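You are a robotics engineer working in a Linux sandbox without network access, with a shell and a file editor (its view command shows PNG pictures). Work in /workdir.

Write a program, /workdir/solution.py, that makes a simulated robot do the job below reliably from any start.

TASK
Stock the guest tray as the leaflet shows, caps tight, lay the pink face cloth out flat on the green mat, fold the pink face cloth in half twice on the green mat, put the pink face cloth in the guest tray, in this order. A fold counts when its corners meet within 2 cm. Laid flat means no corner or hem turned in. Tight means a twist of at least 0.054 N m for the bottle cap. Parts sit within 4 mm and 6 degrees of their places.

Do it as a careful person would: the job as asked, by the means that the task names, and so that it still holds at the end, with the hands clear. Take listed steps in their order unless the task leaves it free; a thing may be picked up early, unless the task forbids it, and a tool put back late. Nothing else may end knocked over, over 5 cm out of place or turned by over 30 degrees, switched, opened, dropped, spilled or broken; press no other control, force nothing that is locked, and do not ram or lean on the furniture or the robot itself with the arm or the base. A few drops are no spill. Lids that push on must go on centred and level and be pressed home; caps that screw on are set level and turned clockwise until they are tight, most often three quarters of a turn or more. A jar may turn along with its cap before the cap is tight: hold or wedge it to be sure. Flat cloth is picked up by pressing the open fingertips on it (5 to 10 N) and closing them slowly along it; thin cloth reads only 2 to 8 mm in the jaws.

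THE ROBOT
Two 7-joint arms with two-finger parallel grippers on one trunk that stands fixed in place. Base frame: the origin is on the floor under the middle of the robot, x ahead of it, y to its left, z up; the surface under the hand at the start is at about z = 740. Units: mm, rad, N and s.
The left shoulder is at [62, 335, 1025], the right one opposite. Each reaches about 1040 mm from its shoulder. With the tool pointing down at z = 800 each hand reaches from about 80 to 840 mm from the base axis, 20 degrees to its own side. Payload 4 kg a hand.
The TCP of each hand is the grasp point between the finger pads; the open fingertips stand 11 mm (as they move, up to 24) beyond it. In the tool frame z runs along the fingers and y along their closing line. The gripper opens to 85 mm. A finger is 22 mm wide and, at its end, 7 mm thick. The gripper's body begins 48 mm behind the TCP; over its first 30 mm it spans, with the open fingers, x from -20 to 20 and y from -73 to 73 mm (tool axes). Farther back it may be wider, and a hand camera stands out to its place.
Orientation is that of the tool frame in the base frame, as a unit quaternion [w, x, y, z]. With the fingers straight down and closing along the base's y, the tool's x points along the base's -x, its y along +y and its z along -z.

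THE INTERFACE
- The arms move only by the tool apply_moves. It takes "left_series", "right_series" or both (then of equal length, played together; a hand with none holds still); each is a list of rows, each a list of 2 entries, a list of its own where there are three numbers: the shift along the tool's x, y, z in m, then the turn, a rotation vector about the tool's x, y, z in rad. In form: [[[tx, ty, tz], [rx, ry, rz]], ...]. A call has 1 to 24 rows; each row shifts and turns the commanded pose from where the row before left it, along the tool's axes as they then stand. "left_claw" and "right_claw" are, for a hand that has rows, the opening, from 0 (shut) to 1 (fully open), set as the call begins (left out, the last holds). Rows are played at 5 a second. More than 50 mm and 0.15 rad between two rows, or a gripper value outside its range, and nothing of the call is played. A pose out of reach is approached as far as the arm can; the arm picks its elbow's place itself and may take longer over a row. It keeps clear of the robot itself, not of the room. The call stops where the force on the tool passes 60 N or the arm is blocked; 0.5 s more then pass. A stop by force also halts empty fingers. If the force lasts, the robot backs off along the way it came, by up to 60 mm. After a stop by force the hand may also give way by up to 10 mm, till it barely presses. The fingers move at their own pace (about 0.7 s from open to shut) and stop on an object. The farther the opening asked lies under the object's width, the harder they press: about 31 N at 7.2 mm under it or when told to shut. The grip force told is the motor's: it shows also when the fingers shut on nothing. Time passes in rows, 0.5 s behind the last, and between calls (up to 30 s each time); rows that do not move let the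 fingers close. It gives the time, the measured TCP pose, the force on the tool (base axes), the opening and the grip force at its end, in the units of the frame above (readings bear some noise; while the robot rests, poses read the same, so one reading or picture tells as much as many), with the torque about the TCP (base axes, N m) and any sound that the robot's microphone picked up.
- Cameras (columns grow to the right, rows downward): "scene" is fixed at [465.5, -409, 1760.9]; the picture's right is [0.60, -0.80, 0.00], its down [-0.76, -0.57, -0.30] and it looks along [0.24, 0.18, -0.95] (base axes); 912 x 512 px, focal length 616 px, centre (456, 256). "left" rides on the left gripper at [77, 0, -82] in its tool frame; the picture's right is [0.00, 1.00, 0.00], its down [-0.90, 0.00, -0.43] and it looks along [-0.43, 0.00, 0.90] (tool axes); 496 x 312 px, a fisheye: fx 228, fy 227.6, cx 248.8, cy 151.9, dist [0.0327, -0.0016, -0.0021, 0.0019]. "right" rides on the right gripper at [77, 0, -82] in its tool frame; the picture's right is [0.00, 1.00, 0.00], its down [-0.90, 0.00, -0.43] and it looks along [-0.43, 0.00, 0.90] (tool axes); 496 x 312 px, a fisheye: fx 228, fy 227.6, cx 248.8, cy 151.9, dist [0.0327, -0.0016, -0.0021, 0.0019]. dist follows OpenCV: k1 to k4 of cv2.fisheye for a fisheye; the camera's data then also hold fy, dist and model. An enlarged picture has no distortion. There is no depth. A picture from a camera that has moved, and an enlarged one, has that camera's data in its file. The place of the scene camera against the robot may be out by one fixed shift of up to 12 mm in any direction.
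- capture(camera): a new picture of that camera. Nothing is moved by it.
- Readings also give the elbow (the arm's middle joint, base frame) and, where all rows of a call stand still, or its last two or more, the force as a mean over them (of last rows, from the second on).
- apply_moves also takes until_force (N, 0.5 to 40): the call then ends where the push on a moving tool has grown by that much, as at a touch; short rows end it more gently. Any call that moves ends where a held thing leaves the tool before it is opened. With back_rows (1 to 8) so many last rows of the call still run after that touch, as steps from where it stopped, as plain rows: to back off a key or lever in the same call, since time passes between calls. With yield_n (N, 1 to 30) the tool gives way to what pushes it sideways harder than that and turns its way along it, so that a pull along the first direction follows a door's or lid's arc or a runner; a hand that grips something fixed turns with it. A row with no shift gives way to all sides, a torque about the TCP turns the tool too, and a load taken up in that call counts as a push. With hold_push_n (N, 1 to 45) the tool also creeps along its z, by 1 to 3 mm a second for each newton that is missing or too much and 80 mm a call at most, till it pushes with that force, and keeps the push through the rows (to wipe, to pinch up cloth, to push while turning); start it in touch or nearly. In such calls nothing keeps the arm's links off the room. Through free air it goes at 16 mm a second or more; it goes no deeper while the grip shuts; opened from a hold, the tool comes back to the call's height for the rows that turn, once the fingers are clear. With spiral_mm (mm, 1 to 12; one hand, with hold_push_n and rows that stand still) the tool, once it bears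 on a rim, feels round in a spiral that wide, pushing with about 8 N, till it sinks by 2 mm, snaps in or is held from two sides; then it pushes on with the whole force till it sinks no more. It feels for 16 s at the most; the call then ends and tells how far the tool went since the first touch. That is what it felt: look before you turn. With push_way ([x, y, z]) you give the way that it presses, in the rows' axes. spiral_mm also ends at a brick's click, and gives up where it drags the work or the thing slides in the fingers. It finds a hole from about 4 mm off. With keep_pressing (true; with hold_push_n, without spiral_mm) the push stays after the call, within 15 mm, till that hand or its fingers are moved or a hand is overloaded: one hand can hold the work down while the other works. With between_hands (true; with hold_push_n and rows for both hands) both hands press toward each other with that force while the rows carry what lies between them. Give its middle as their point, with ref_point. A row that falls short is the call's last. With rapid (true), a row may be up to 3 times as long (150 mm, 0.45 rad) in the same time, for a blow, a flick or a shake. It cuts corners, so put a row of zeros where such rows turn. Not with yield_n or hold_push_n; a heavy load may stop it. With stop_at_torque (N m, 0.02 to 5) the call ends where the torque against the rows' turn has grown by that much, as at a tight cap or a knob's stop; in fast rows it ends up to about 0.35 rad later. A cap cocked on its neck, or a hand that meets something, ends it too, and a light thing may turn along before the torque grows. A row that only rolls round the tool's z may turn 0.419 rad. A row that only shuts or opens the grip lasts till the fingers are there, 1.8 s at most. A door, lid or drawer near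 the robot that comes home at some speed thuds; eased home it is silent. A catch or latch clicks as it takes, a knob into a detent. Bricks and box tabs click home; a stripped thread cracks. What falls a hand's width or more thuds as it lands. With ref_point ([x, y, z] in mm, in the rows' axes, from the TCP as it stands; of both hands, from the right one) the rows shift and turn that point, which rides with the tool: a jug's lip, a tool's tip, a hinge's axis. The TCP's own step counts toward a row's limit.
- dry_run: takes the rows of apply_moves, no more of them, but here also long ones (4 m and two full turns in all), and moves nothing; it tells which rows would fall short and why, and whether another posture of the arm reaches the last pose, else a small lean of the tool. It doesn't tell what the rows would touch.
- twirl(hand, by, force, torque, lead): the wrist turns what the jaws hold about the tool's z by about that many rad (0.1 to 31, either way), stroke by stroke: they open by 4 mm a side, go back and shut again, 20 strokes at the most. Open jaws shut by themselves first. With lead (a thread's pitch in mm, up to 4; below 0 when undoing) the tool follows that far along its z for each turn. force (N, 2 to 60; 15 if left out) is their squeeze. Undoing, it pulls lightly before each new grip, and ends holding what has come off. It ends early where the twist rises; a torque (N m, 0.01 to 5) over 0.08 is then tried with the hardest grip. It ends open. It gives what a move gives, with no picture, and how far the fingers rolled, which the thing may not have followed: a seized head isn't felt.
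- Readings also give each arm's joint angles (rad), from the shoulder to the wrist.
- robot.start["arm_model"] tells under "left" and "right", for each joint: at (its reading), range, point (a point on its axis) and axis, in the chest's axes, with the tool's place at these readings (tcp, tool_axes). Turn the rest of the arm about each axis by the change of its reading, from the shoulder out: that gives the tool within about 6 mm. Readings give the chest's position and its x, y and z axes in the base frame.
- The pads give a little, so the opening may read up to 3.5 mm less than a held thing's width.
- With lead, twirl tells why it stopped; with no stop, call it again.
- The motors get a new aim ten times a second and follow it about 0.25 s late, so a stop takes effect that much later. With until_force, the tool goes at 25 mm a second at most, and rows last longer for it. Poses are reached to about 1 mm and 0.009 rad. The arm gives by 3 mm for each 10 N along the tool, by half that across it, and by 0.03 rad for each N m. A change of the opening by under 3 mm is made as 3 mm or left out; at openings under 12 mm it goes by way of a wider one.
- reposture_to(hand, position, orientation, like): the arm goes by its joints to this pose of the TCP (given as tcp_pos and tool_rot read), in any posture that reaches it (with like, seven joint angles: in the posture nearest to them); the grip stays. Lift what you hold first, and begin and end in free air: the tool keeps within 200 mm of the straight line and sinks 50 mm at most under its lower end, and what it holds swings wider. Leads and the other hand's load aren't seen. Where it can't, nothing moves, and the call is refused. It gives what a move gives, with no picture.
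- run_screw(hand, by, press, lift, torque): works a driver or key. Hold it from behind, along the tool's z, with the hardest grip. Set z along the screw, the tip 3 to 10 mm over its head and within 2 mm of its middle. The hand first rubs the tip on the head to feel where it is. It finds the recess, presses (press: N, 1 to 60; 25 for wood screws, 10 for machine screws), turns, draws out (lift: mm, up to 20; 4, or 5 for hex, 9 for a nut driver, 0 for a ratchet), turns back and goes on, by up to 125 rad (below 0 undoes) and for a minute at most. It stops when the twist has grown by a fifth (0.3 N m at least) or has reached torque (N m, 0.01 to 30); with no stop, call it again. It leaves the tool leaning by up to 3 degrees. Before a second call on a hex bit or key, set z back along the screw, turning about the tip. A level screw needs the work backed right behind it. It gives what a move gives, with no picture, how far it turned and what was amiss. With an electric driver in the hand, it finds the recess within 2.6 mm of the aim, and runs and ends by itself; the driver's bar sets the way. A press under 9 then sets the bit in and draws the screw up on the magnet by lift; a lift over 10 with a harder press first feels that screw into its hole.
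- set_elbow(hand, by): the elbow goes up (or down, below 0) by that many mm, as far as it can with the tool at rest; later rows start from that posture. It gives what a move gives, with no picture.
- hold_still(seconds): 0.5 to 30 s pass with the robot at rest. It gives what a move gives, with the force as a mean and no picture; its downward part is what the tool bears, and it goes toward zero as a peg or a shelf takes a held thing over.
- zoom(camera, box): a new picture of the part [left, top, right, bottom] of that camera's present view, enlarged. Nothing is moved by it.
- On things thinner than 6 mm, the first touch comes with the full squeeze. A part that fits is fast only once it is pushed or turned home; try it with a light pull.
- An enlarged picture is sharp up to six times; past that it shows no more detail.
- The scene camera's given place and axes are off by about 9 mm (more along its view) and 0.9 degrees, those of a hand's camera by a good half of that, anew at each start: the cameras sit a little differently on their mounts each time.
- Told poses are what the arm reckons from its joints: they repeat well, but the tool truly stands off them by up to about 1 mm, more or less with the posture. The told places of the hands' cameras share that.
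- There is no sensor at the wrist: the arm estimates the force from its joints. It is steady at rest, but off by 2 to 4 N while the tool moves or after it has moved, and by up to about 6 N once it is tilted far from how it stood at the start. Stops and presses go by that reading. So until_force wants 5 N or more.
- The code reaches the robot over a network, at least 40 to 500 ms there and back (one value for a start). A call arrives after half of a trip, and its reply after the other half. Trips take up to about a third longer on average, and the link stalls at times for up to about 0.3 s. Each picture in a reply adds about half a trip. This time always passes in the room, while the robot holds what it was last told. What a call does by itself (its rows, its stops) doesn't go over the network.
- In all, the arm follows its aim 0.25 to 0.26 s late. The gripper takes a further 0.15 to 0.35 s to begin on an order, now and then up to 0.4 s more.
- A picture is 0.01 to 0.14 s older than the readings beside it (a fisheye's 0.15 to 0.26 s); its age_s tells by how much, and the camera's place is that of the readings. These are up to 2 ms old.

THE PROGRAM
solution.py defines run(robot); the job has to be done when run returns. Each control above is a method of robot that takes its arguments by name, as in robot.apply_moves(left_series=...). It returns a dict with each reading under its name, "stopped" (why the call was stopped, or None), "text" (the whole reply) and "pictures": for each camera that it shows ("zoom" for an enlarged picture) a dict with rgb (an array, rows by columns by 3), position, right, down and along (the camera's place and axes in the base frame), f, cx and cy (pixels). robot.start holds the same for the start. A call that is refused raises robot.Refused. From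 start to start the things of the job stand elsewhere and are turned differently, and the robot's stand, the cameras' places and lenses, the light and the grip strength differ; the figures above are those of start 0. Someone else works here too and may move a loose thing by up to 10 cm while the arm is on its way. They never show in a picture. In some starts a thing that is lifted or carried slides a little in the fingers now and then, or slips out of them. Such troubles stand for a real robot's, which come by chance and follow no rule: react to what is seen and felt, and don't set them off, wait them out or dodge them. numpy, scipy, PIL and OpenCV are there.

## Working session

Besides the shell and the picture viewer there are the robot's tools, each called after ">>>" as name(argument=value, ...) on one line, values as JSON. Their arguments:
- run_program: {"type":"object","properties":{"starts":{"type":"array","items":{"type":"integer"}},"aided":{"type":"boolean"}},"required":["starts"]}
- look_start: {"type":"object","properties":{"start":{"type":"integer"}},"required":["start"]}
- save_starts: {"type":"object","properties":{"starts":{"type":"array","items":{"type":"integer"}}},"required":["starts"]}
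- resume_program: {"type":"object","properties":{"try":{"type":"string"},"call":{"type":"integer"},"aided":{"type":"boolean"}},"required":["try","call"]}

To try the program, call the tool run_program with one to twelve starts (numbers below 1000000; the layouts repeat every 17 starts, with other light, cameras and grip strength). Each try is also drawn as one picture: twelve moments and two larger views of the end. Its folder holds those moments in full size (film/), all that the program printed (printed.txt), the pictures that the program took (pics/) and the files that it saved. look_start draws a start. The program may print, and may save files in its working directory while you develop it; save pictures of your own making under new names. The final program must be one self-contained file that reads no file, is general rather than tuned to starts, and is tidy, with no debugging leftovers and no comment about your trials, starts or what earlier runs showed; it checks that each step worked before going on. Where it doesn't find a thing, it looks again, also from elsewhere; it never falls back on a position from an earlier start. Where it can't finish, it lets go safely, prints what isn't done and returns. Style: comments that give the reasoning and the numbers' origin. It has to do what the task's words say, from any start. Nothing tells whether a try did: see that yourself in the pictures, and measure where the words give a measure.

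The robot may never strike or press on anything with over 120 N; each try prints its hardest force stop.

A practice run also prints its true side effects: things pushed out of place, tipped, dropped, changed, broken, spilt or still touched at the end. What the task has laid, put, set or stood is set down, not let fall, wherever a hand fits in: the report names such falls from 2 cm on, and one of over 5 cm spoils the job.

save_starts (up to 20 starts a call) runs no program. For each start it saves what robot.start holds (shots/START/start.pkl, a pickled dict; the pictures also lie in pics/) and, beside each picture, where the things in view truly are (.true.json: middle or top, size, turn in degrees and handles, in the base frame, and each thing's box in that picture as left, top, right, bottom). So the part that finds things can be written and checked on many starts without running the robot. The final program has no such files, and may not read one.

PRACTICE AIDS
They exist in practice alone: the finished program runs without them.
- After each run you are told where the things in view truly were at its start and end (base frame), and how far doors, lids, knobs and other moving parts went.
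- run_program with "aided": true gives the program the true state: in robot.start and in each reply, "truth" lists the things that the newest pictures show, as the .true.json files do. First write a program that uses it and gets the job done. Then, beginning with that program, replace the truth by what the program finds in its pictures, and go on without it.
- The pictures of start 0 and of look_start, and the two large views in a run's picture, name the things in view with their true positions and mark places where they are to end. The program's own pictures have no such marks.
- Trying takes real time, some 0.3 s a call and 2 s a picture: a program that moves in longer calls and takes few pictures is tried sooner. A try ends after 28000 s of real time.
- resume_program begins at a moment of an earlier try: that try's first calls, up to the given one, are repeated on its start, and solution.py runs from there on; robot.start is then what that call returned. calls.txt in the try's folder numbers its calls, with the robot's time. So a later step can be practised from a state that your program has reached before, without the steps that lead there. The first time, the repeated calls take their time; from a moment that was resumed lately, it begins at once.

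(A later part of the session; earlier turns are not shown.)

```bash
cd /workdir; cat dev/m2_vision.py dev/m2c_shape.py
```

```text
# ---------------------------------------------------------------- pictures

CAMERA_AT = np.array([77.0, 0.0, -82.0])    # a hand's camera in the tool frame


class View:
    """A picture with its camera. fix is the mount's error: a shift and a turn in camera axes."""

    def __init__(self, picture, fix):
        self.picture = picture
        self.rgb = picture['rgb']
        told = np.column_stack([picture['right'], picture['down'], picture['along']])
        self.place = np.asarray(picture['position'], float) + told @ fix[:3]
        self.axes = told @ Rotation.from_rotvec(np.radians(fix[3:])).as_matrix()
        self.focal = np.array([picture['f'], picture.get('fy', picture['f'])])
        self.centre = np.array([picture['cx'], picture['cy']]) - 0.5    # pixel 0 spans 0 to 1
        self.fisheye = picture.get('model') == 'fisheye'

    def bend(self, angle):
        k, t = self.picture['dist'], angle ** 2
        return angle * (1 + t * (k[0] + t * (k[1] + t * (k[2] + t * k[3]))))

    def pixel(self, points):
        d = (np.asarray(points, float) - self.place) @ self.axes
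        if self.fisheye:
            r = np.hypot(d[..., 0], d[..., 1]) + 1e-9
            scale = self.bend(np.minimum(np.arctan2(r, d[..., 2]), 1.5)) / r
        else:
            scale = 1 / np.maximum(d[..., 2], 1e-3)
        return self.centre + self.focal * d[..., :2] * scale[..., None]

    def ray(self, pixels):
        d = (np.asarray(pixels, float) - self.centre) / self.focal
        if self.fisheye:
            r = np.hypot(d[..., 0], d[..., 1]) + 1e-9
            angle = r.copy()
            for _ in range(6):
                angle = angle + (r - self.bend(angle))
            d = d * (np.tan(angle) / r)[..., None]
        return np.concatenate([d, np.ones_like(d[..., :1])], -1) @ self.axes.T

    def ground(self, pixels, z):
        """Where the pixels' rays meet the level z."""
        ray = self.ray(pixels)
        return self.place[:2] + ray[..., :2] * ((z - self.place[2]) / ray[..., 2:])

    def lifted(self, xy, seen_at, truly_at):
        """Where points that were mapped at one level lie if they truly are at another."""
        share = (self.place[2] - truly_at) / (self.place[2] - seen_at)
        return self.place[:2] + (np.asarray(xy) - self.place[:2]) * share

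    def sample(self, points, image=None):
        uv = self.pixel(points).astype(np.float32)
        flat = uv.reshape(len(uv), -1, 2)
        out = cv2.remap(self.rgb if image is None else image, flat, None, cv2.INTER_LINEAR)
        return out.reshape(uv.shape[:-1] + out.shape[2:])


def at_level(xy, z):
    xy = np.asarray(xy, float)
    return np.concatenate([xy, np.broadcast_to(z, xy.shape[:-1])[..., None]], -1)


def chroma(rgb):
    """log(red / green) and log(blue / green): these change little with light and shade."""
    logs = np.log(rgb.astype(np.float32) + 4)
    return logs[..., 0] - logs[..., 1], logs[..., 2] - logs[..., 1]


class Plan:
    """A view redrawn as seen from straight above, true for things at the level z."""

    def __init__(self, view, middle, half, z, step=1.0):
        self.view, self.z, self.step = view, z, step
        self.origin = np.asarray(middle[:2], float) - half
        count = int(2 * half / step) + 1
        self.grid = self.origin + step * np.stack(np.meshgrid(*[np.arange(count)] * 2), -1)
        points = at_level(self.grid, z)
        self.rgb = view.sample(points)
        self.seen = view.sample(points, np.full(view.rgb.shape[:2], 255, np.uint8)) == 255
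        smooth = cv2.GaussianBlur(self.rgb.astype(np.float32), (0, 0), 0.9)
        self.grey = smooth.mean(2)
        self.red, self.blue = chroma(smooth)
        # Wood, tray, orange and greys all lie on one line in chroma; across it the pink cloth
        # reads about +0.32 and the green mat about -0.35.
        self.rosy = self.red + 0.6 * self.blue
        self.warm = self.red - self.blue    # along that line: greys 0, wood 0.3, the tray 0.75
        self.lit = self.seen & (self.grey > 0.25 * np.median(self.grey[self.seen], overwrite_input=True)
                                if self.seen.any() else False)

    def index(self, xy):
        return (np.asarray(xy, float) - self.origin) / self.step

    def value(self, image, xy):
        ij = self.index(xy)
        return ndimage.map_coordinates(image.astype(np.float32), [ij[..., 1], ij[..., 0]], order=1)

    def tidy(self, mask, size):
        """Removes specks, then fills cracks, of about this size."""
        k = cv2.getStructuringElement(cv2.MORPH_ELLIPSE, (int(size / self.step) | 1,) * 2)
        mask = cv2.morphologyEx(mask.astype(np.uint8), cv2.MORPH_OPEN, k)
        return cv2.morphologyEx(mask, cv2.MORPH_CLOSE, k) > 0

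    def outlines(self, mask, least):
        """The outlines of the mask's patches of at least this area, the largest first."""
        found = cv2.findContours(mask.astype(np.uint8), cv2.RETR_EXTERNAL, cv2.CHAIN_APPROX_NONE)[0]
        lines = [self.origin + self.step * c[:, 0].astype(float) for c in found]
        return sorted((c for c in lines if area(c) >= least), key=area, reverse=True)

    def pink(self):
        sure = self.tidy(self.lit & (self.rosy > 0.16) & (self.blue > -0.3), 7)
        if not sure.any():
            return sure
        # The white balance follows what fills the picture, so the cut follows the cloth's own hue.
        cut = np.median(self.rosy[sure]) - 0.17
        near = ndimage.binary_dilation(sure, iterations=int(10 / self.step))
        return self.tidy(self.lit & near & (self.rosy > cut) & (self.blue > -0.35), 2)

    def green(self):
        return self.tidy(self.lit & (self.rosy < -0.15) & (self.red < -0.06) & (self.blue < 0.05), 3)


def area(outline):
    return abs(cv2.contourArea(np.asarray(outline, np.float32)))


def evened(outline):
    """The outline anticlockwise, lightly smoothed, with a point every millimetre."""
    if cv2.contourArea(outline.astype(np.float32), True) < 0:
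        outline = outline[::-1]
    ring = ndimage.gaussian_filter1d(outline, 1.0, axis=0, mode='wrap')
    ring = np.vstack([ring, ring[:1]])
    along = np.concatenate([[0], np.cumsum(np.linalg.norm(np.diff(ring, axis=0), axis=1))])
    at = np.arange(0, along[-1] - 0.5)
    return np.column_stack([np.interp(at, along, ring[:, i]) for i in (0, 1)])


class Eyes:
    """Takes pictures and keeps each camera's mounting error."""

    def __init__(self, arms):
        self.arms = arms
        self.fix = {camera: np.zeros(6) for camera in HANDS}
        self.models = {}

    def capture(self, camera):
        reply = self.arms.robot.capture(camera=camera)
        note_truth(reply)  #DEV
        self.models[camera] = reply['pictures'][camera]
        return View(self.models[camera], self.fix[camera])

    def lens(self, camera):
        """The camera's whole view as it now stands, for aiming an enlargement; no picture."""
        if camera not in self.models:
            return self.capture(camera)
        p = self.arms.measured(camera)
        own = axes(p) @ np.array([[0, -0.902, -0.431], [1, 0, 0], [0, -0.431, 0.902]])
        return View(dict(self.models[camera], position=tcp(p) + axes(p) @ CAMERA_AT,
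                         right=own[:, 0], down=own[:, 1], along=own[:, 2]), self.fix[camera])

    def close_up(self, camera, middle, half, z):
        """An enlarged picture that takes in the disc of this radius."""
        lens = self.lens(camera)
        ring = lens.pixel(at_level(middle[:2] + half * way(np.arange(0, 360, 15)).T, z))
        size = lens.rgb.shape[1::-1]
        low = np.clip(ring.min(0), 0, np.subtract(size, 24))
        high = np.clip(ring.max(0), low + 24, size)
        reply = self.arms.robot.zoom(camera=camera, box=[int(v) for v in (*low, *high)])
        note_truth(reply)  #DEV
        return View(reply['pictures']['zoom'], self.fix[camera])


def vantage(xy, height, yaw, lean):
    """A pose that puts a hand's camera this high straight above a point."""
    p = pose(xy, 0, yaw, lean * way(yaw))
    p[:3] += at_level(xy, TABLE + height) - (tcp(p) + axes(p) @ CAMERA_AT)
    return p


# ---------------------------------------------------------------- the cloth in pictures

def fit_line(points, toward):
    """A point on the line through the points, and its direction, which runs about this way."""
    middle = points.mean(0)
    along = np.linalg.svd(points - middle, full_matrices=False)[2][0]
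    return middle, along * np.sign(along @ toward)


def crossing(first, second):
    (p, u), (q, v) = first, second
    return p + u * ((q - p) @ perp(v)) / (u @ perp(v) + 1e-9)


class Corner:
    """A sharp point of the outline, and how likely it is one of the cloth's own corners."""

    def __init__(self, outline, at):
        self.at = at
        sides = [outline[(at + sign * np.arange(5, 30)) % len(outline)] for sign in (1, -1)]
        lines = [fit_line(side, side[-1] - side[0]) for side in sides]
        self.angle = (heading(lines[1][1]) - heading(lines[0][1])) % 360
        self.inward = heading(lines[0][1]) + self.angle / 2
        blunt = dist(crossing(*lines), outline[at])
        self.xy = crossing(*lines) if blunt < 6 else outline[at]
        # An own corner is square and sharp; where two folds meet the outline is round.
        self.merit = float(np.exp(-((self.angle - 86) / 28) ** 2 - (max(blunt - 3, 0) / 4) ** 2))

    def spot(self, inside=15.5):
        """Where to pinch: this far inside both hems."""
        return self.xy + way(self.inward) * inside * min(1 / np.sin(np.radians(self.angle / 2)), 2.0)


class Shape:
    """The cloth as one picture shows it."""

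    def __init__(self, plan, outline):
        self.plan, self.outline, self.area = plan, evened(outline), area(outline)
        moments = cv2.moments(outline.astype(np.float32))
        self.middle = np.array([moments['m10'], moments['m01']]) / moments['m00']

    def corners(self):
        ring, angle = self.outline, 0
        for k in (10, 20):
            on, back = np.roll(ring, -k, 0) - ring, np.roll(ring, k, 0) - ring
            angle = angle + np.degrees(np.arctan2(*back.T[::-1]) - np.arctan2(*on.T[::-1])) % 360 / 2
        sharp = (angle == ndimage.minimum_filter1d(angle, 31, mode='wrap')) & (angle < 135)
        return [Corner(ring, at) for at in np.flatnonzero(sharp)]

    def hems(self):
        """Pairs of corners, anticlockwise, that may be the ends of one hem: (merit, first, second)."""
        corners, count, found = self.corners(), len(self.outline), []
        for first in corners:
            for second in corners:
                length, span = (second.at - first.at) % count, dist(first.xy, second.xy)
                if 130 < span < 2 * HALF + 12:
                    # A hem that waves up and down looks short; one that is hidden in part, long.
                    miss = (length - 2 * HALF) / (45 if length < 2 * HALF else 70)
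                    between = sum(1 - 0.6 * c.angle / 135 for c in corners if 0 < (c.at - first.at) % count < length)
                    fit = max(np.exp(-miss ** 2 - between), 0.1 * span / (2 * HALF))
                    found.append((first.merit * second.merit * fit, first, second))
        return sorted(found, key=lambda hem: -hem[0])

    def box(self, ahead):
        """The four-sided figure that fits best: near right, far right, far left and near left."""
        turn = cv2.minAreaRect(self.outline.astype(np.float32))[2]
        turn, lines = ahead + wrap(turn - ahead, 90), []
        for normal in way(turn + np.array([180, 270, 0, 90])).T:
            out, along = self.outline @ normal, self.outline @ perp(normal)
            side = self.outline[(out > out.max() - 35) & (along > along.min() + 20) & (along < along.max() - 20)]
            for slack in (12, 5, 3):
                lines_now = fit_line(side, perp(normal))
                miss = np.abs((side - lines_now[0]) @ perp(lines_now[1]))
                side = side[miss <= max(slack, np.median(miss))]
            lines.append(lines_now)
        return np.array([crossing(lines[i], lines[(i + 1) % 4]) for i in range(4)])

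    def dents(self, box):
        """How far the outline strays from the box, at its worst."""
        edges = np.vstack(np.linspace(box, np.roll(box, -1, 0), 60))
        apart = np.linalg.norm(edges[:, None] - self.outline[::2], axis=2)
        return float(max(apart.min(0).max(), apart.min(1).max()))


def side_lengths(box):
    """Those of the right, far, left and near side."""
    return np.linalg.norm(np.roll(box, -1, 0) - box, axis=1)
```

```bash
cd /workdir; cat dev/m3_room.py dev/m9_dev.py
```

```text
# ---------------------------------------------------------------- the room

MAT = (360.0, 330.0)    # its depth and width, measured in pictures
HALF = 138.5            # half the side of the flat cloth's outline, measured in pictures


class Room:
    """What stands round the work, and how far a hand keeps from it."""

    def __init__(self):
        self.wall = None        # (normal into the side wall, offset)
        self.brink = None       # the same for the counter's near edge
        self.leaflet = None     # (normal into it, offset, how far its foot reaches to the right)
        self.mat = None         # four (normal, offset): far, left, near and right side
        self.bed = None         # where the flat cloth's middle is to lie
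        self.tray = None
        self.heap = None        # the cloth's outline
        self.standing = []      # (xy, radius, top) of the tray's parts

    def read_counter(self, view):
        """Finds the side wall and the near edge as the borders of the counter's wood."""
        plan = Plan(view, self.tray.middle, 420.0, TABLE, 3.0)
        beyond = self.tray.outside(plan.grid)
        plain = plan.lit & (np.abs(plan.rosy) < 0.13)
        wood = np.percentile(plan.warm[plain & (beyond > 15) & (beyond < 80)], 65)
        # Walls and floor are some 0.3 less warm than the wood.
        counter = plan.tidy(plain & (cv2.blur(plan.warm, (3, 3)) > wood - 0.13), 15)
        labels = ndimage.label(counter)[0]
        points = plan.grid[labels == np.bincount(labels[counter]).argmax()]
        self.wall, self.brink = border(points, -90, 15), border(points, 180, 15)
        draw(plan, 'counter', [[n * o + perp(n) * k for k in (-1500, 1500)] for n, o in (self.wall, self.brink)] + [self.tray.corners()])  #DEV

    def read_mat(self, views, around):
        """Finds the mat's sides, and the leaflet's foot in the second view. Tells whether that worked."""
        plans = [Plan(view, around, 380.0, TABLE, 2.0) for view in views]
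        plan = plans[1]
        patches = plan.outlines(np.any([p.tidy(p.green(), 15) for p in plans], 0), 30000)
        if not patches:
            return False
        # The leaflet may cover the far side and the tray the right one, so the size gives those.
        left = border(patches[0], 90, 30)
        turn = heading(left[0])
        near, far = border(patches[0], turn + 90, 0), border(patches[0], turn - 90, 0)
        if not 315 < near[1] + far[1] < MAT[0] + 20:
            return False
        self.mat = [(-near[0], MAT[0] - near[1]), left, near, (-left[0], MAT[1] - left[1])]
        middle = self.mat_middle()
        ahead, aside = np.moveaxis((plan.grid - middle) @ spin(turn - 90), -1, 0)
        green = plan.green()
        # Paper is 0.3 less warm than wood and 0.1 warmer than the mat, without its green.
        white = plan.tidy(plan.lit & ~green & (plan.rosy > -0.13) & (plan.rosy < 0.13)
                          & (plan.warm < np.median(plan.warm[green]) + 0.26)
                          & (plan.grey > 1.2 * np.median(plan.grey[green])) & (ahead > 60), 7)
        labels = ndimage.label(white)[0]
        before = white & (np.abs(aside) < 200) & (ahead < 330)
        self.leaflet = None
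        if before.sum() > 500:
            sheet = labels == np.bincount(labels[before]).argmax()
            normal, offset = border(plan.grid[sheet & before], turn + 90, 30)
            foot = plan.grid[sheet & (plan.grid @ normal > offset - 10)]
            self.leaflet = (-normal, -offset, np.max(foot @ perp(normal)))
        draw(plan, 'mat', [[n * o + perp(n) * k for k in (-1500, 1500)] for n, o in self.mat] + ([[self.leaflet[0] * self.leaflet[1] - perp(self.leaflet[0]) * (self.leaflet[2] - k) for k in (0, 400)]] if self.leaflet else []))  #DEV
        return True

    def mat_middle(self):
        return sum(normal * offset for normal, offset in self.mat) / 2

    def find_bed(self):
        """Where the flat cloth's middle is to lie: on the mat, away from the tray and the leaflet."""
        ahead, left = self.mat[0][0], self.mat[1][0]
        for forward in range(18, -40, -3):
            middle = self.mat_middle() + forward * ahead + 3 * left
            hem = middle + (HALF + 5) * ahead + np.linspace(-HALF, HALF, 9)[:, None] * left
            if self.gaps(at_level(hem, TABLE), np.zeros(9), [p for p, _, _ in self.standing]).min() > 14:
                break
        return middle

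    def gaps(self, centres, radii, but=()):
        """The free room round each ball; parts that stand at the places in but are left out."""
        free = np.full(len(radii), 500.0)
        xy, z = centres[:, :2], centres[:, 2]
        if self.wall:
            free = np.minimum(free, self.wall[1] - xy @ self.wall[0])
        if self.leaflet:
            # A panel 300 long that leans back by 28 degrees; 24 is on the safe side.
            normal, offset, end = self.leaflet
            side = np.column_stack([xy @ normal - offset, z - TABLE])
            up = np.clip(side @ way(66), 0, 300)
            over = np.maximum(-xy @ perp(normal) - end, 0)
            behind = (side @ way(-24) > 0) & (over == 0) & (z < TABLE + 280)
            away = np.hypot(np.linalg.norm(side - up[:, None] * way(66), axis=1), over)
            free = np.minimum(free, np.where(behind, -away, away))
        for place, radius, top in self.standing:
            if all(dist(place, spot) > 12 for spot in but):
                beside = np.linalg.norm(xy - place, axis=1) - radius
                free = np.minimum(free, np.hypot(np.maximum(beside, 0), np.maximum(z - top, 0)))
        return free - radii

    def hand_gaps(self, p, opening, but=()):
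        centres, radii = hand_balls(p, opening)
        free = self.gaps(centres, radii, but)
        # The fingers may go down to the counter; the rest of the hand stays over the tray's rim.
        return np.where(radii > 20, np.minimum(free, centres[:, 2] - radii - RIM), free)

    def clearance(self, p, opening=40.0, but=()):
        return float(self.hand_gaps(p, opening, but).min())


class Worker:
    """The robot at the counter: looks about and moves its hands clear of the room."""

    OVER = TABLE + 125      # fingertips travel above the capped bottles, which end near 83

    def __init__(self, robot):
        self.arms = Arms(robot)
        self.eyes = Eyes(self.arms)
        self.room = Room()

    def route(self, hand, goal, opening, but=()):
        """Waypoints to the goal: up, across and down, by way of the open middle if need be."""
        here = self.arms.aim[hand]
        if dist(here[:2], goal[:2]) < 15 and abs(here[3] - goal[3]) < 10:
            return [goal]
        first, last = (leaned(hand, shifted(p, z=max(0.0, self.OVER - p[2]))) for p in (here, goal))
        side = SHOULDER[hand][1] * 0.8 + (self.room.tray.middle[1] + 400 if hand == 'right' else 0) / 2
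        hub = [pose((470.0, side), self.OVER + 60, p[3]) for p in (here, goal)]
        other = self.arms.aim['left' if hand == 'right' else 'right']
        choices = []
        for way_round in ([], [(hub[0] + hub[1]) / 2], hub):
            knots = [first, *way_round, last]
            least = min(min(self.room.clearance(p, opening, but), hand_gap(p, other, opening) - 10)
                        for a, b in zip(knots[:-1], knots[1:]) for p in np.linspace(a, b, 12)[1:-1])
            choices.append((min(least, 15.0), -len(way_round), knots + [goal]))
            if least >= 15:
                break
        return max(choices, key=lambda c: c[:2])[2]

    def travel(self, hand, goal, opening=None, speed=260.0, but=()):
        wide = max(self.arms.width(hand), opening or 0.0)
        for _ in range(2):
            cut = self.arms.go(hand, self.route(hand, goal, wide, but), speed, opening)
            if not cut or dist(self.arms.measured(hand)[:3], goal[:3]) < 8:
                return
            self.arms.call('set_elbow', hand=hand, by=150)
        raise Trouble(f'the {hand} hand did not get through ({cut})')

    def settle(self, hand, goal):
        """Takes out the last millimetre by which a move misses its aim."""
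        for _ in range(3):
            self.arms.resync(hand)
            if dist(self.arms.aim[hand][:3], goal[:3]) < 0.35:
                break
            self.arms.play({hand: [goal, goal]})

    def park(self, hand):
        """Takes a hand to its own side, out of the other's way and out of its pictures."""
        xy = (330.0, 290.0) if hand == 'left' else (330.0, self.room.mat_middle()[1] - 270)
        self.travel(hand, pose(xy, TABLE + 230, arm_heading(hand, xy)))

    def stance(self, wishes, opening, swivel=None):
        """Leans the hands from the wished poses as far as reach and room ask.

        Returns the poses and how many mm they still lack. For a pinch both fingertips must touch:
        then the hands lean only across their closing lines, and may swivel by about this much.
        """
        def posed(x):
            poses = {}
            for (hand, p), (first, second) in zip(wishes.items(), x.reshape(-1, 2)):
                if swivel:
                    lean = spin(second) @ p[4:] + first * way(p[3] + second)
                    poses[hand] = touching(pose(p, p[2], p[3] + second, lean), opening)
                else:
                    poses[hand] = pose(p, p[2], p[3], p[4:] + (first, second))
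            return poses

        def lacks(poses):
            parts = []
            if len(poses) == 2:
                left, right = poses['left'], poses['right']
                parts.append([32 - hand_gap(left, right, opening), 170 - arm_gap(left, right)])
            for hand, p in poses.items():
                parts += [[stretch(hand, p) - REACH[1], REACH[0] - stretch(hand, p), dist(p[4:], 0) - 42,
                           abs(p[3] - arm_heading(hand, p)) - 150], 10 - self.room.hand_gaps(p, opening)]
            return np.maximum(np.concatenate(parts), 0)

        weights = np.tile([0.1, 3 / swivel if swivel else 0.1], len(wishes))
        fit = least_squares(lambda x: np.append(lacks(posed(x)), weights * x), np.zeros(len(weights)),
                            x_scale=10.0, ftol=1e-2, max_nfev=25)
        return posed(fit.x), float(lacks(posed(fit.x)).max())

    def yaws(self, hand, xy, line, period=180.0):
        """The yaws along this line that the wrist can take here, the easiest first."""
        ahead = arm_heading(hand, xy)
        options = [ahead + wrap(line - ahead, period) + k * period for k in range(-12, 13)]
        return sorted((y for y in options if abs(y - ahead) <= 150), key=lambda y: abs(y - ahead))

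    def look_down(self, xy, half, height, lean=14.0, yaw=0.0):
        """A picture by the right hand from as nearly straight above as it can get, enlarged to this radius.

        The camera looks 25.5 degrees inward of the fingers, and its view is free from 13 degrees
        below that axis to 38 above; a lean of 14 puts the point in the middle of the free part.
        """
        for back in range(0, 400, 25):
            spot = xy - back * unit(xy - (300.0, -150.0))
            p = vantage(spot, height, yaw, lean + np.degrees(np.arctan2((xy - spot) @ way(yaw), height)))
            if reachable('right', p) and self.room.clearance(p, 85.0) > 20:
                break
        self.travel('right', p, opening=85)
        self.arms.stay(['right'])       # pictures are a quarter second older than the readings
        return self.eyes.close_up('right', xy, half, TABLE) if half else self.eyes.capture('right')

    def over_tray(self, yaw, height, half=170.0, aside=(0.0, 0.0)):
        """An enlarged picture of the tray; with the hand upright the camera sees below its tips."""
        xy = self.room.tray.middle + aside
        p = pose(xy, TABLE + height, yaw)
        p[:2] -= self.room.wall[0] * max(0.0, 25 - self.room.clearance(p, 85.0))
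        self.travel('right', p, opening=85)
        self.arms.stay(['right'])
        return self.eyes.close_up('right', xy, half, RIM)

    def survey(self):
        """Finds the tray, the wall, the mat and the leaflet, and calibrates the right camera."""
        work = np.array([520.0, -300.0])    # the middle of what the right hand reaches
        self.arms.stay(HANDS, opening=85)
        views = [self.eyes.capture('right')]
        for spot in (None, (450.0, -300.0), (450.0, -100.0), (600.0, -250.0)):
            if spot:
                self.arms.go('right', leaned('right', pose(spot, TABLE + 330, self.arms.aim['right'][3])))
                views.append(self.eyes.capture('right'))
            self.room.tray, score = find_tray(views[-1], work)
            if score > 0.5:
                self.room.read_counter(views[-1])
                self.arms.wall = self.room.wall
                self.park('left')
                if self.calibrate():
                    break
        else:
            raise Trouble('the tray is not to be seen')
        self.over_tray(arm_heading('right', self.room.tray.middle), 300)
        views = [self.eyes.capture('right')]
        self.room.read_counter(views[0])
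        self.arms.wall = self.room.wall
        for spot in ((620.0, -140.0), (520.0, -100.0), (620.0, -280.0)):
            views.append(self.look_down(np.array(spot), None, 470.0, 36.0, arm_heading('right', spot)))
            if self.room.read_mat(views, np.array([620.0, -140.0])):
                self.room.bed = self.room.find_bed()
                plan = Plan(views[1], self.room.mat_middle() - (0, 150), 450.0, TABLE + 5, 2.0)
                self.room.heap = next(iter(plan.outlines(plan.pink(), 3000)), None)
                return
        raise Trouble('the green mat is not to be seen')

    def calibrate(self):
        """Fixes the camera's mount from the parts' top discs and the wells, seen from four sides.

        An error of the mount turns with the hand and the things do not, which tells them apart.
        """
        room, ahead = self.room, arm_heading('right', self.room.tray.middle)
        views = [self.over_tray(ahead + turn, height)
                 for turn, height in ((-150, 220), (-75, 160), (15, 220), (105, 160))]
        sightings, marks = [], []       # (view, mark, pixel) and each mark's (x, y, level)
        for i, view in enumerate(views):
            for kind in PARTS:
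                level = FLOOR + PARTS[kind][1]
                for xy in find_parts(view, kind, room.tray.middle, 170.0):
                    known = [k for k, m in enumerate(marks) if m[2] == level and dist(m[:2], xy) < 30]
                    if not known:
                        marks.append([*xy, level])
                    sightings.append((i, known[0] if known else len(marks) - 1, view.pixel([*xy, level])))
        levels = np.array(marks)[:, 2] if marks else []

        def misses(x):
            cameras = [View(view.picture, x[:6]) for view in views]
            spots = x[6:].reshape(-1, 2)
            # The mount is within about 6 mm and half a degree; sightings are good to 0.25 mm.
            return np.concatenate([cameras[i].ground(pixel, levels[k]) - spots[k] for i, k, pixel in sightings]
                                  + [x[:3] / 24, x[3:6] / 2])

        if len(sightings) < 9:
            return False
        fit = least_squares(misses, np.append(np.zeros(6), np.array(marks)[:, :2]), loss='soft_l1', f_scale=0.3)
        fit = least_squares(misses, fit.x, loss='cauchy', f_scale=0.3)
        self.eyes.fix['right'] = fit.x[:6]
        log('fix', np.round(fit.x[:6] * 10), len(sightings), float(np.median(np.abs(fit.fun))))  #DEV
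        return any(self.place_tray(View(view.picture, fit.x[:6]), True) for view in views[::-1])

    def place_tray(self, view, by_wells=False):
        """Brings the tray's pose up to date from a close picture. Tells whether that worked."""
        old = self.room.tray
        tray, agree = fit_rim(view, old)
        if agree < 0.6:
            tray, score = find_tray(view, old.middle, 260.0)
            if score < 0.45:
                return False
            tray, agree = fit_rim(view, Tray(tray.middle, old.yaw + wrap(tray.yaw - old.yaw, 180)))
            if agree < 0.5:
                return False
        if by_wells:
            # The wells tell which end is which.
            ends = [Tray(tray.middle, tray.yaw + turn) for turn in (0, 180)]
            counts = [sum(find_circle(view, end.well(kind), BLOCK, WELLS[kind][1], 4.0) is not None
                          for kind in WELLS) for end in ends]
            if max(counts) < 2 or counts[0] == counts[1]:
                return False
            tray = ends[int(np.argmax(counts))]
        self.room.tray = tray
        log('tray', tray.middle, tray.yaw, agree, [(t['centre'], t['yaw']) for t in TRUTH.get('guest tray', [])])  #DEV
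        return True

# ---------------------------------------------------------------- development only
import time
T0 = time.time()
def log(*a):
    def f(x):
        if isinstance(x, np.ndarray): return str(np.round(x, 1).tolist())
        if isinstance(x, float): return f'{x:.2f}'
        return str(x)
    open('log.txt', 'a').write(' '.join(f(x) for x in a) + '\n')
def trace(s, name, args):
    r = s.now
    extra = [l[:170] for l in r['text'].split('\n') if not l.startswith(('left_', 'right_', 'chest', 'clock', 'left joints', 'right joints', 'stops so far', 'hardest press'))]
    hs = [h for h in HANDS if h + '_series' in args or args.get('hand') == h] or ['right']
    opt = {k: v for k, v in args.items() if 'series' not in k and 'claw' not in k and k != 'hand'}
    for h in hs:
        open('trace.txt', 'a').write(f"[{time.time()-T0:.0f}/{r['clock']}] {name[:5]} {h[0]} {np.round(s.measured(h),1).tolist()} F {r[h+'_force']} Tz {r[h+'_torque'][2]} w {r[h+'_gripper_width']} {r[h+'_grip_force']} E {np.round(r[h+'_elbow']).astype(int).tolist()} {opt or ''} {extra if extra and h==hs[0] else ''}\n")
    if extra: log('  !', r['clock'], extra)
def truth(r, name):
    return [t for t in r.get('truth', []) if t['name'] == name]
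_sc = []
def peek(robot, p=(630, -115, 760), half=220, tag=''):
    if not _sc: _sc.append(robot.start.get('pictures', {}).get('scene') or robot.capture(camera='scene')['pictures']['scene'])
    c = _sc[0]
    d = np.array(p, float) - c['position']; z = d @ c['along']
    u = c['cx'] + c['f'] * (d @ c['right']) / z; v = c['cy'] + c['f'] * (d @ c['down']) / z; k = c['f'] * half / z
    r = robot.zoom(camera='scene', box=[int(max(0, u - k)), int(max(0, v - k * .8)), int(min(912, u + k)), int(min(512, v + k * .8))])
    for t in truth(r, 'pink face cloth'):
        log('cloth', tag, t['own_corners'], t['top_z'], t['lies_open'])
        return np.array(t['own_corners'])
TRUTH = {}
CLOTH = []
def note_truth(r):
    TRUTH.clear()
    for t in r.get('truth', []): TRUTH.setdefault(t['name'], []).append(t)
    for t in truth(r, 'pink face cloth') if CLOTH else []: log('  true', t['own_corners'], t['top_z'], t['lies_open'])
_n = [0]
def draw(plan, tag, lines=(), dots=(), text=''):
    k = max(1, int(round(480 / plan.rgb.shape[0])))
    im = np.clip(plan.rgb * (130 / max(30, plan.grey[plan.seen].mean() if plan.seen.any() else 30)), 0, 255).astype(np.uint8)
    im = cv2.resize(im, None, fx=k, fy=k)
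    px = lambda p: np.round((plan.index(p) + .5) * k - .5).astype(np.int32)
    cols = [(0, 255, 255), (255, 255, 0), (255, 0, 0), (0, 0, 255)]
    for i, l in enumerate(lines): cv2.polylines(im, [px(np.array(l))], True, cols[i % 4], 1)
    for i, ds in enumerate(dots):
        for d in ds: cv2.circle(im, tuple(px(d[:2]).tolist()), 4 + 2 * i, cols[(i + 1) % 4], 1)
    im = np.ascontiguousarray(im.transpose(1, 0, 2)[::-1, ::-1])
    _n[0] += 1
    cv2.putText(im, f'{_n[0]} {tag} {text}', (3, 26), 0, .45, (255, 255, 255), 1)
    cv2.imwrite(f'v{_n[0]:03d}_{tag}.png', im[..., ::-1])
def true_corners():
    return np.array(TRUTH['pink face cloth'][0]['own_corners']) if 'pink face cloth' in TRUTH else np.zeros((4, 3))
def keep(shape, tag='k'):
    import pickle
    pickle.dump((dict(shape.plan.view.picture), shape.plan.view.place, shape.plan.view.axes, shape.plan.origin, shape.plan.rgb.shape, shape.plan.z, true_corners()), open(f'{tag}{_n[0]:03d}.pkl', 'wb'))
def spy(w):
    if 'truth' not in w.arms.now and 'truth' not in w.arms.robot.start: return np.zeros((4, 3))
    if not _sc: _sc.append(w.arms.robot.capture(camera='scene')['pictures']['scene'])
    c = _sc[0]
    d = np.array((*w.room.bed, 760), float) - c['position']; z = d @ c['along']
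    u = c['cx'] + c['f'] * (d @ c['right']) / z; v = c['cy'] + c['f'] * (d @ c['down']) / z; k = c['f'] * 230 / z
    note_truth(w.arms.robot.zoom(camera='scene', box=[int(max(0, u - k)), int(max(0, v - k * .9)), int(min(912, u + k)), int(min(512, v + k * .9))]))
    return true_corners()
```

```bash
cd /workdir; cat dev/m5_cloth.py
```

```text
# ---------------------------------------------------------------- the cloth

LAYER = 5.0         # the cloth's thickness, as the pictures show it
PINCH = 40.0        # the opening that gathers enough of it for a firm hold


class Folder(Stocker):
    """Lays the cloth out, folds it and puts it in the tray."""

    def ahead(self):
        return heading(self.room.mat[0][0])

    def on_bed(self, forward, left):
        return self.room.bed + spin(self.ahead()) @ (forward, left)

    def see(self, xy, half=260.0, height=480.0, z=TABLE + 4):
        """The cloth's shape from straight above it; where it is not in view, it is sought."""
        self.park('left')
        spots = [self.room.bed, self.on_bed(80, -300), self.on_bed(-200, -150), self.on_bed(-100, 200)]
        for _ in range(8):
            view = self.look_down(xy, half, height, yaw=self.ahead())
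            plan = Plan(view, xy, half, z)
            found = plan.outlines(plan.pink(), 2500)
            if found:
                shape = Shape(plan, found[0])
                if dist(shape.middle, xy) < 0.25 * half:
                    self.room.heap = shape.outline
                    return shape
                xy = shape.middle
            elif spots:
                xy, half, height = spots.pop(0), 300.0, 480.0
        raise Trouble('the pink cloth is not to be seen')

    def pinch(self, poses, opening, hover=45.0):
        """Presses the open fingertips on the cloth and shuts them. Tells whether all hold some."""
        arms = self.arms
        for hand in sorted(poses, reverse=True):
            self.travel(hand, shifted(poses[hand], z=hover), opening)
        arms.glide({h: shifted(p, z=1) for h, p in poses.items()}, 25, until_force=12)
        arms.stay(poses, 3, hold_push_n=7)
        arms.stay(poses, 2, opening=0, hold_push_n=7)
        log(' pinch', [(h[0], arms.width(h), np.round(arms.aim[h][2:]).tolist()) for h in poses])  #DEV
        return all(arms.width(hand) > 0.8 for hand in poses)

    def let_go(self, hands, opening=30.0, away=(0.0, 0.0)):
        arms = self.arms
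        arms.stay(hands, 3, opening=opening)
        arms.glide({h: leaned(h, shifted(arms.aim[h], away, 60)) for h in hands}, 100)

    def follow(self, wishes, speed=120.0):
        """Moves the hands that hold the cloth through wished poses. Tells whether they still hold it."""
        steps = [self.stance(wish, 10.0) for wish in wishes]
        if max(lack for _, lack in steps) > 6: log('  lacks', [round(l) for _, l in steps])  #DEV
        cut = self.arms.glide({h: [poses[h] for poses, _ in steps] for h in wishes[0]}, speed)
        return cut in (None, 'out of reach') and all(self.arms.width(hand) > 0.5 for hand in wishes[0])

    # ---- laying it out

    def hold_for(self, first, second):
        """The best way to pinch both ends of a hem: (cost, poses, the way to lay it), or None.

        A pinch leaves the hem as a stub outside the fingers, and the cloth only falls flat if that
        stub leads as it is laid. So the hem is turned to the far side, or else to the near one.
        """
        options = []
        for lay, ends in ((0, {'right': (first, -45), 'left': (second, 45)}),
                          (180, {'left': (first, -45), 'right': (second, 45)})):
            across = heading(ends['left'][0].xy - ends['right'][0].xy)
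            turn = wrap(across - self.ahead() - 90)
            if abs(turn) > 105:
                continue
            for flips in ((0, 0), (0, 1), (1, 0), (1, 1)):      # cameras inward or outward
                wishes = {}
                for hand, flip, side in zip(HANDS, flips, (-1, 1)):
                    corner, off = ends[hand]
                    yaw = self.ahead() + 90 * side + turn
                    yaw += np.clip(wrap(corner.inward + off - yaw), -50, 50)
                    wishes[hand] = pose(corner.spot(), TABLE + 4, yaw - 180 * side * flip, 12 * way(yaw))
                poses, lack = self.stance(wishes, PINCH, swivel=25.0)
                swivel = sum(abs(poses[h][3] - wishes[h][3]) for h in HANDS)
                if lack < 5 and swivel < 60:
                    cost = lay / 4 + abs(turn) / 4 + swivel + 15 * sum(flips)
                    options.append((cost, poses, lay, flips, {h: poses[h][3] - wishes[h][3] for h in HANDS}))
                    if swivel < 15:
                        break
        return min(options, key=lambda option: option[0], default=None)

    def spread(self, poses, lay, flips, swivels):
        """Lifts the cloth by two corners, draws its hem straight and lays it out on the mat."""
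        arms = self.arms
        if not self.pinch(poses, PINCH):
            return self.let_go(HANDS)

        def pair(middle, z, turn, span, forward):
            across = self.ahead() + 90 + turn
            return {hand: pose(middle - side * span / 2 * way(across), z,
                               across - 90 + side * (90 - 180 * flip) + swivels[hand],
                               side * 15 * way(across) + forward * way(self.ahead() + lay))
                    for hand, flip, side in zip(HANDS, flips, (-1, 1))}

        def along(forward):     # a lay toward the robot starts short of the leaflet
            return self.room.bed + (forward + (60 if lay else 0)) * way(self.ahead() + lay)

        left, right = (arms.aim[hand][:2] for hand in HANDS)
        middle, span = (left + right) / 2, dist(left, right) - 4
        turn = wrap(heading(left - right) - self.ahead() - 90)
        arms.glide({h: leaned(h, shifted(arms.aim[h], z=30)) for h in HANDS}, 80)
        # The cloth hangs 250 below the tips, and has to turn clear of the counter.
        wishes = [pair(middle + (along(-200) - middle) * share, TABLE + z, turn * (1 - turned), span, 0)
                  for share, z, turned in ((0.1, 100, 0), (0.4, 220, 0.15), (0.7, 300, 0.4), (0.9, 310, 0.7), (1, 310, 1))]
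        held = self.follow(wishes)
        if held:
            out = way(self.ahead() + 90) * (300 - span) / 2
            arms.glide({'left': shifted(arms.aim['left'], out), 'right': shifted(arms.aim['right'], -out)}, 25, until_force=5)
            span = dist(arms.measured('left')[:2], arms.measured('right')[:2]) - 8
            log(' taut', span + 8, arms.force('left'), arms.force('right'))  #DEV
            held = self.follow([pair(along(-235), TABLE + 300, 0, span, 10)], 60)
            arms.stay(HANDS, 4)
            if PEEK: peek(arms.robot, (*self.room.bed, 880))  #DEV
        # The lower hem comes down first and stays; the tips end 23 short of the hem they hold.
        held = self.follow([pair(along(forward), TABLE + z, 0, span, lean) for forward, z, lean
                            in ((-190, 260, 10), (-60, 150, 10), (70, 35, 20), (114, 12, 20))]) and held
        self.let_go(HANDS)

    def tow(self, spot, line, path):
        """Pinches the cloth with the right hand and draws it along."""
        options = [self.stance({'right': pose(spot, TABLE + 4, yaw)}, 46.0, swivel=60.0)
                   for yaw in self.yaws('right', spot, line)]
        poses, lack = min(options, key=lambda option: option[1])
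        if lack > 6:
            return False
        if self.pinch(poses, 46.0, 70):
            start = self.arms.aim['right']
            self.follow([{'right': pose(xy, TABLE + z, start[3] + turn)} for xy, z, turn in [(start, 45, 0)] + path])
        self.let_go(['right'])
        return True

    def is_flat(self, shape):
        box = shape.box(self.ahead())
        on_mat = min(offset - (box @ normal).max() for normal, offset in self.room.mat)
        log(' flat?', side_lengths(box), shape.dents(box), shape.area / (2 * HALF) ** 2, on_mat)  #DEV
        return np.abs(side_lengths(box) - 2 * HALF).max() < 10 and shape.dents(box) < 7 and on_mat > -3

    def lay_flat(self):
        """Returns the flat cloth's shape."""
        xy = self.room.heap.mean(0) if self.room.heap is not None else self.room.bed
        for count in range(ROUNDS):
            shape = self.see(xy)
            xy, hems = self.room.bed, shape.hems()
            draw(shape.plan, 'cloth', [shape.outline] + [[a.xy, b.xy] for _, a, b in hems[:1]], [[c.xy for c in shape.corners()], TRUTH['pink face cloth'][0]['own_corners'] if 'pink face cloth' in TRUTH else []], ' '.join(f'{h[0]:.2f}' for h in hems[:4]))  #DEV
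            keep(shape)  #DEV
            if shape.area > 0.85 * (2 * HALF) ** 2 and self.is_flat(shape):
                return shape
            if count == ROUNDS - 1: break  #DEV
            holds = [(merit * np.exp(-hold[0] / 80), hold) for merit, first, second in hems[:5] if merit > 0.05
                     for hold in [self.hold_for(first, second)] if hold]
            log('holds', [(round(m, 2), round(h[0]), h[2], h[3]) for m, h in holds])  #DEV
            if holds:
                self.spread(*max(holds, key=lambda hold: hold[0])[1][1:])
            else:
                corner = max(hems[0][1:], key=lambda c: c.xy[1]) if hems else max(shape.corners(), key=lambda c: c.merit)
                self.tow(corner.spot(20.0), corner.inward + 90, [(self.on_bed(110, -130), 70, 0), (self.on_bed(40, 0), 60, 0), (self.on_bed(-50, 85), 40, 0), (self.on_bed(-70, 100), 15, 0)])
        raise Trouble('the cloth is not laid out flat')

    # ---- folding

    def edge_wish(self, edge, inward, yaw, opening, gap, thick, lean):
        """The pose for taking an edge: one fingertip on the mat this far outside, one on the cloth."""
        tilt = np.degrees(np.arcsin(thick / opening))
        return pose(edge + inward * (opening / 2 - gap), TABLE + thick / 2, yaw, lean * way(yaw) + tilt * inward)

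    def fold_first(self, box):
        """Takes the near hem by both corners over to the far one."""
        arms = self.arms
        ends = {'left': (box[3], box[2], -1), 'right': (box[0], box[1], 1)}
        across = unit(box[3] - box[0])
        wishes = {hand: self.edge_wish(near + 16 * side * across, perp(-across), heading(side * across), 30, 5, 4, 15)
                  for hand, (near, _, side) in ends.items()}
        poses, lack = self.stance(wishes, 30.0, swivel=10.0)
        log('fold1', lack, box)  #DEV
        if not self.pinch(poses, 30.0):
            return self.let_go(HANDS)
        first = {hand: arms.aim[hand].copy() for hand in HANDS}
        arms.glide({h: shifted(p, 8 * perp(-across), 25) for h, p in first.items()}, 60)
        travel = {}
        for hand, (near, far, _) in ends.items():
            travel[hand] = far - near - (10 + (27 if arms.width(hand) > 2.9 else 8)) * unit(far - near) + SHEAR * across
        log(' widths', arms.width('left'), arms.width('right'))  #DEV
        self.follow([{h: pose(p[:2] + share * travel[h], TABLE + z, p[3], p[4:]) for h, p in first.items()}
                     for share, z in ((0.2, 80), (0.52, 110), (0.82, 70), (0.96, 30), (1, 16))])
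        log(' tips', arms.aim['left'], arms.aim['right'], arms.width('left'), arms.width('right'))  #DEV
        self.let_go(HANDS)

    def fold_second(self, box):
        """Takes the right end by its middle over to the left one."""
        arms = self.arms
        edge, goal = (0.47 * box[0] + 0.53 * box[1]), (0.47 * box[3] + 0.53 * box[2])
        inward = perp(unit(box[1] - box[0]))
        wish = self.edge_wish(edge, inward, heading(inward) - 90, 36, 3, 8, 10)
        poses, lack = self.stance({'right': wish}, 36.0, swivel=5.0)
        log('fold2', lack, box)  #DEV
        if not self.pinch(poses, 36.0):
            return self.let_go(['right'])
        first = arms.aim['right'].copy()
        travel = goal - edge - 48 * inward
        turn = wrap(heading(box[2] - box[3]) - heading(box[1] - box[0]))
        tilt = first[4:] @ inward
        self.follow([{'right': pose(first[:2] + share * travel, TABLE + z, first[3] + share * turn,
                                    first[4:] - share * (25 + tilt) * inward)}
                     for share, z in ((0.03, 30), (0.2, 80), (0.5, 110), (0.8, 80), (0.96, 50), (1, 35))])
        log(' tips', arms.aim['right'], arms.width('right'))  #DEV
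        self.let_go(['right'], away=20 * inward)

    def stow(self, box):
        """Takes the folded cloth by its last fold and lays it in the tray, that fold leading."""
        arms, tray = self.arms, self.room.tray
        edge, inward = (box[0] + box[1]) / 2, perp(unit(box[1] - box[0]))
        wish = self.edge_wish(edge, inward, heading(inward) - 90, 55, 3, 14, 10)
        poses, lack = self.stance({'right': wish}, 55.0, swivel=5.0)
        middle = tray.at(INSIDE)
        options = []
        for lead in tray.yaw + np.arange(0, 360, 90):
            yaw = poses['right'][3] + wrap(lead - heading(-inward))
            wishes = [{'right': pose(middle + forward * way(lead), FLOOR + z, yaw, 10 * way(yaw) + 12 * -way(lead))}
                      for forward, z in ((-85, 190), (-85, 145), (-40, 80), (20, 25), (38, 15))]
            ends = self.stance(wishes[-1], 50.0)
            options.append((ends[1] * 10 + dist(ends[0]['right'][4:], wishes[-1]['right'][4:]) + abs(yaw) / 30, lead, wishes))
        _, lead, wishes = min(options, key=lambda option: option[0])
        log('stow', lack, box, [round(o[0]) for o in options], lead - tray.yaw)  #DEV
        if not self.pinch(poses, 55.0):
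            return self.let_go(['right'])
        first = arms.aim['right'].copy()
        lifts = [{'right': pose(first[:2] + forward * inward, TABLE + z, first[3], first[4:])}
                 for forward, z in ((10, 45), (70, 155), (70, 195))]
        self.follow(lifts + wishes[:1])
        arms.stay(['right'], 3)
        self.follow(wishes[1:], 100)
        log(' tips', arms.aim['right'], arms.width('right'))  #DEV
        self.let_go(['right'], 50.0, 5 * way(lead))
```

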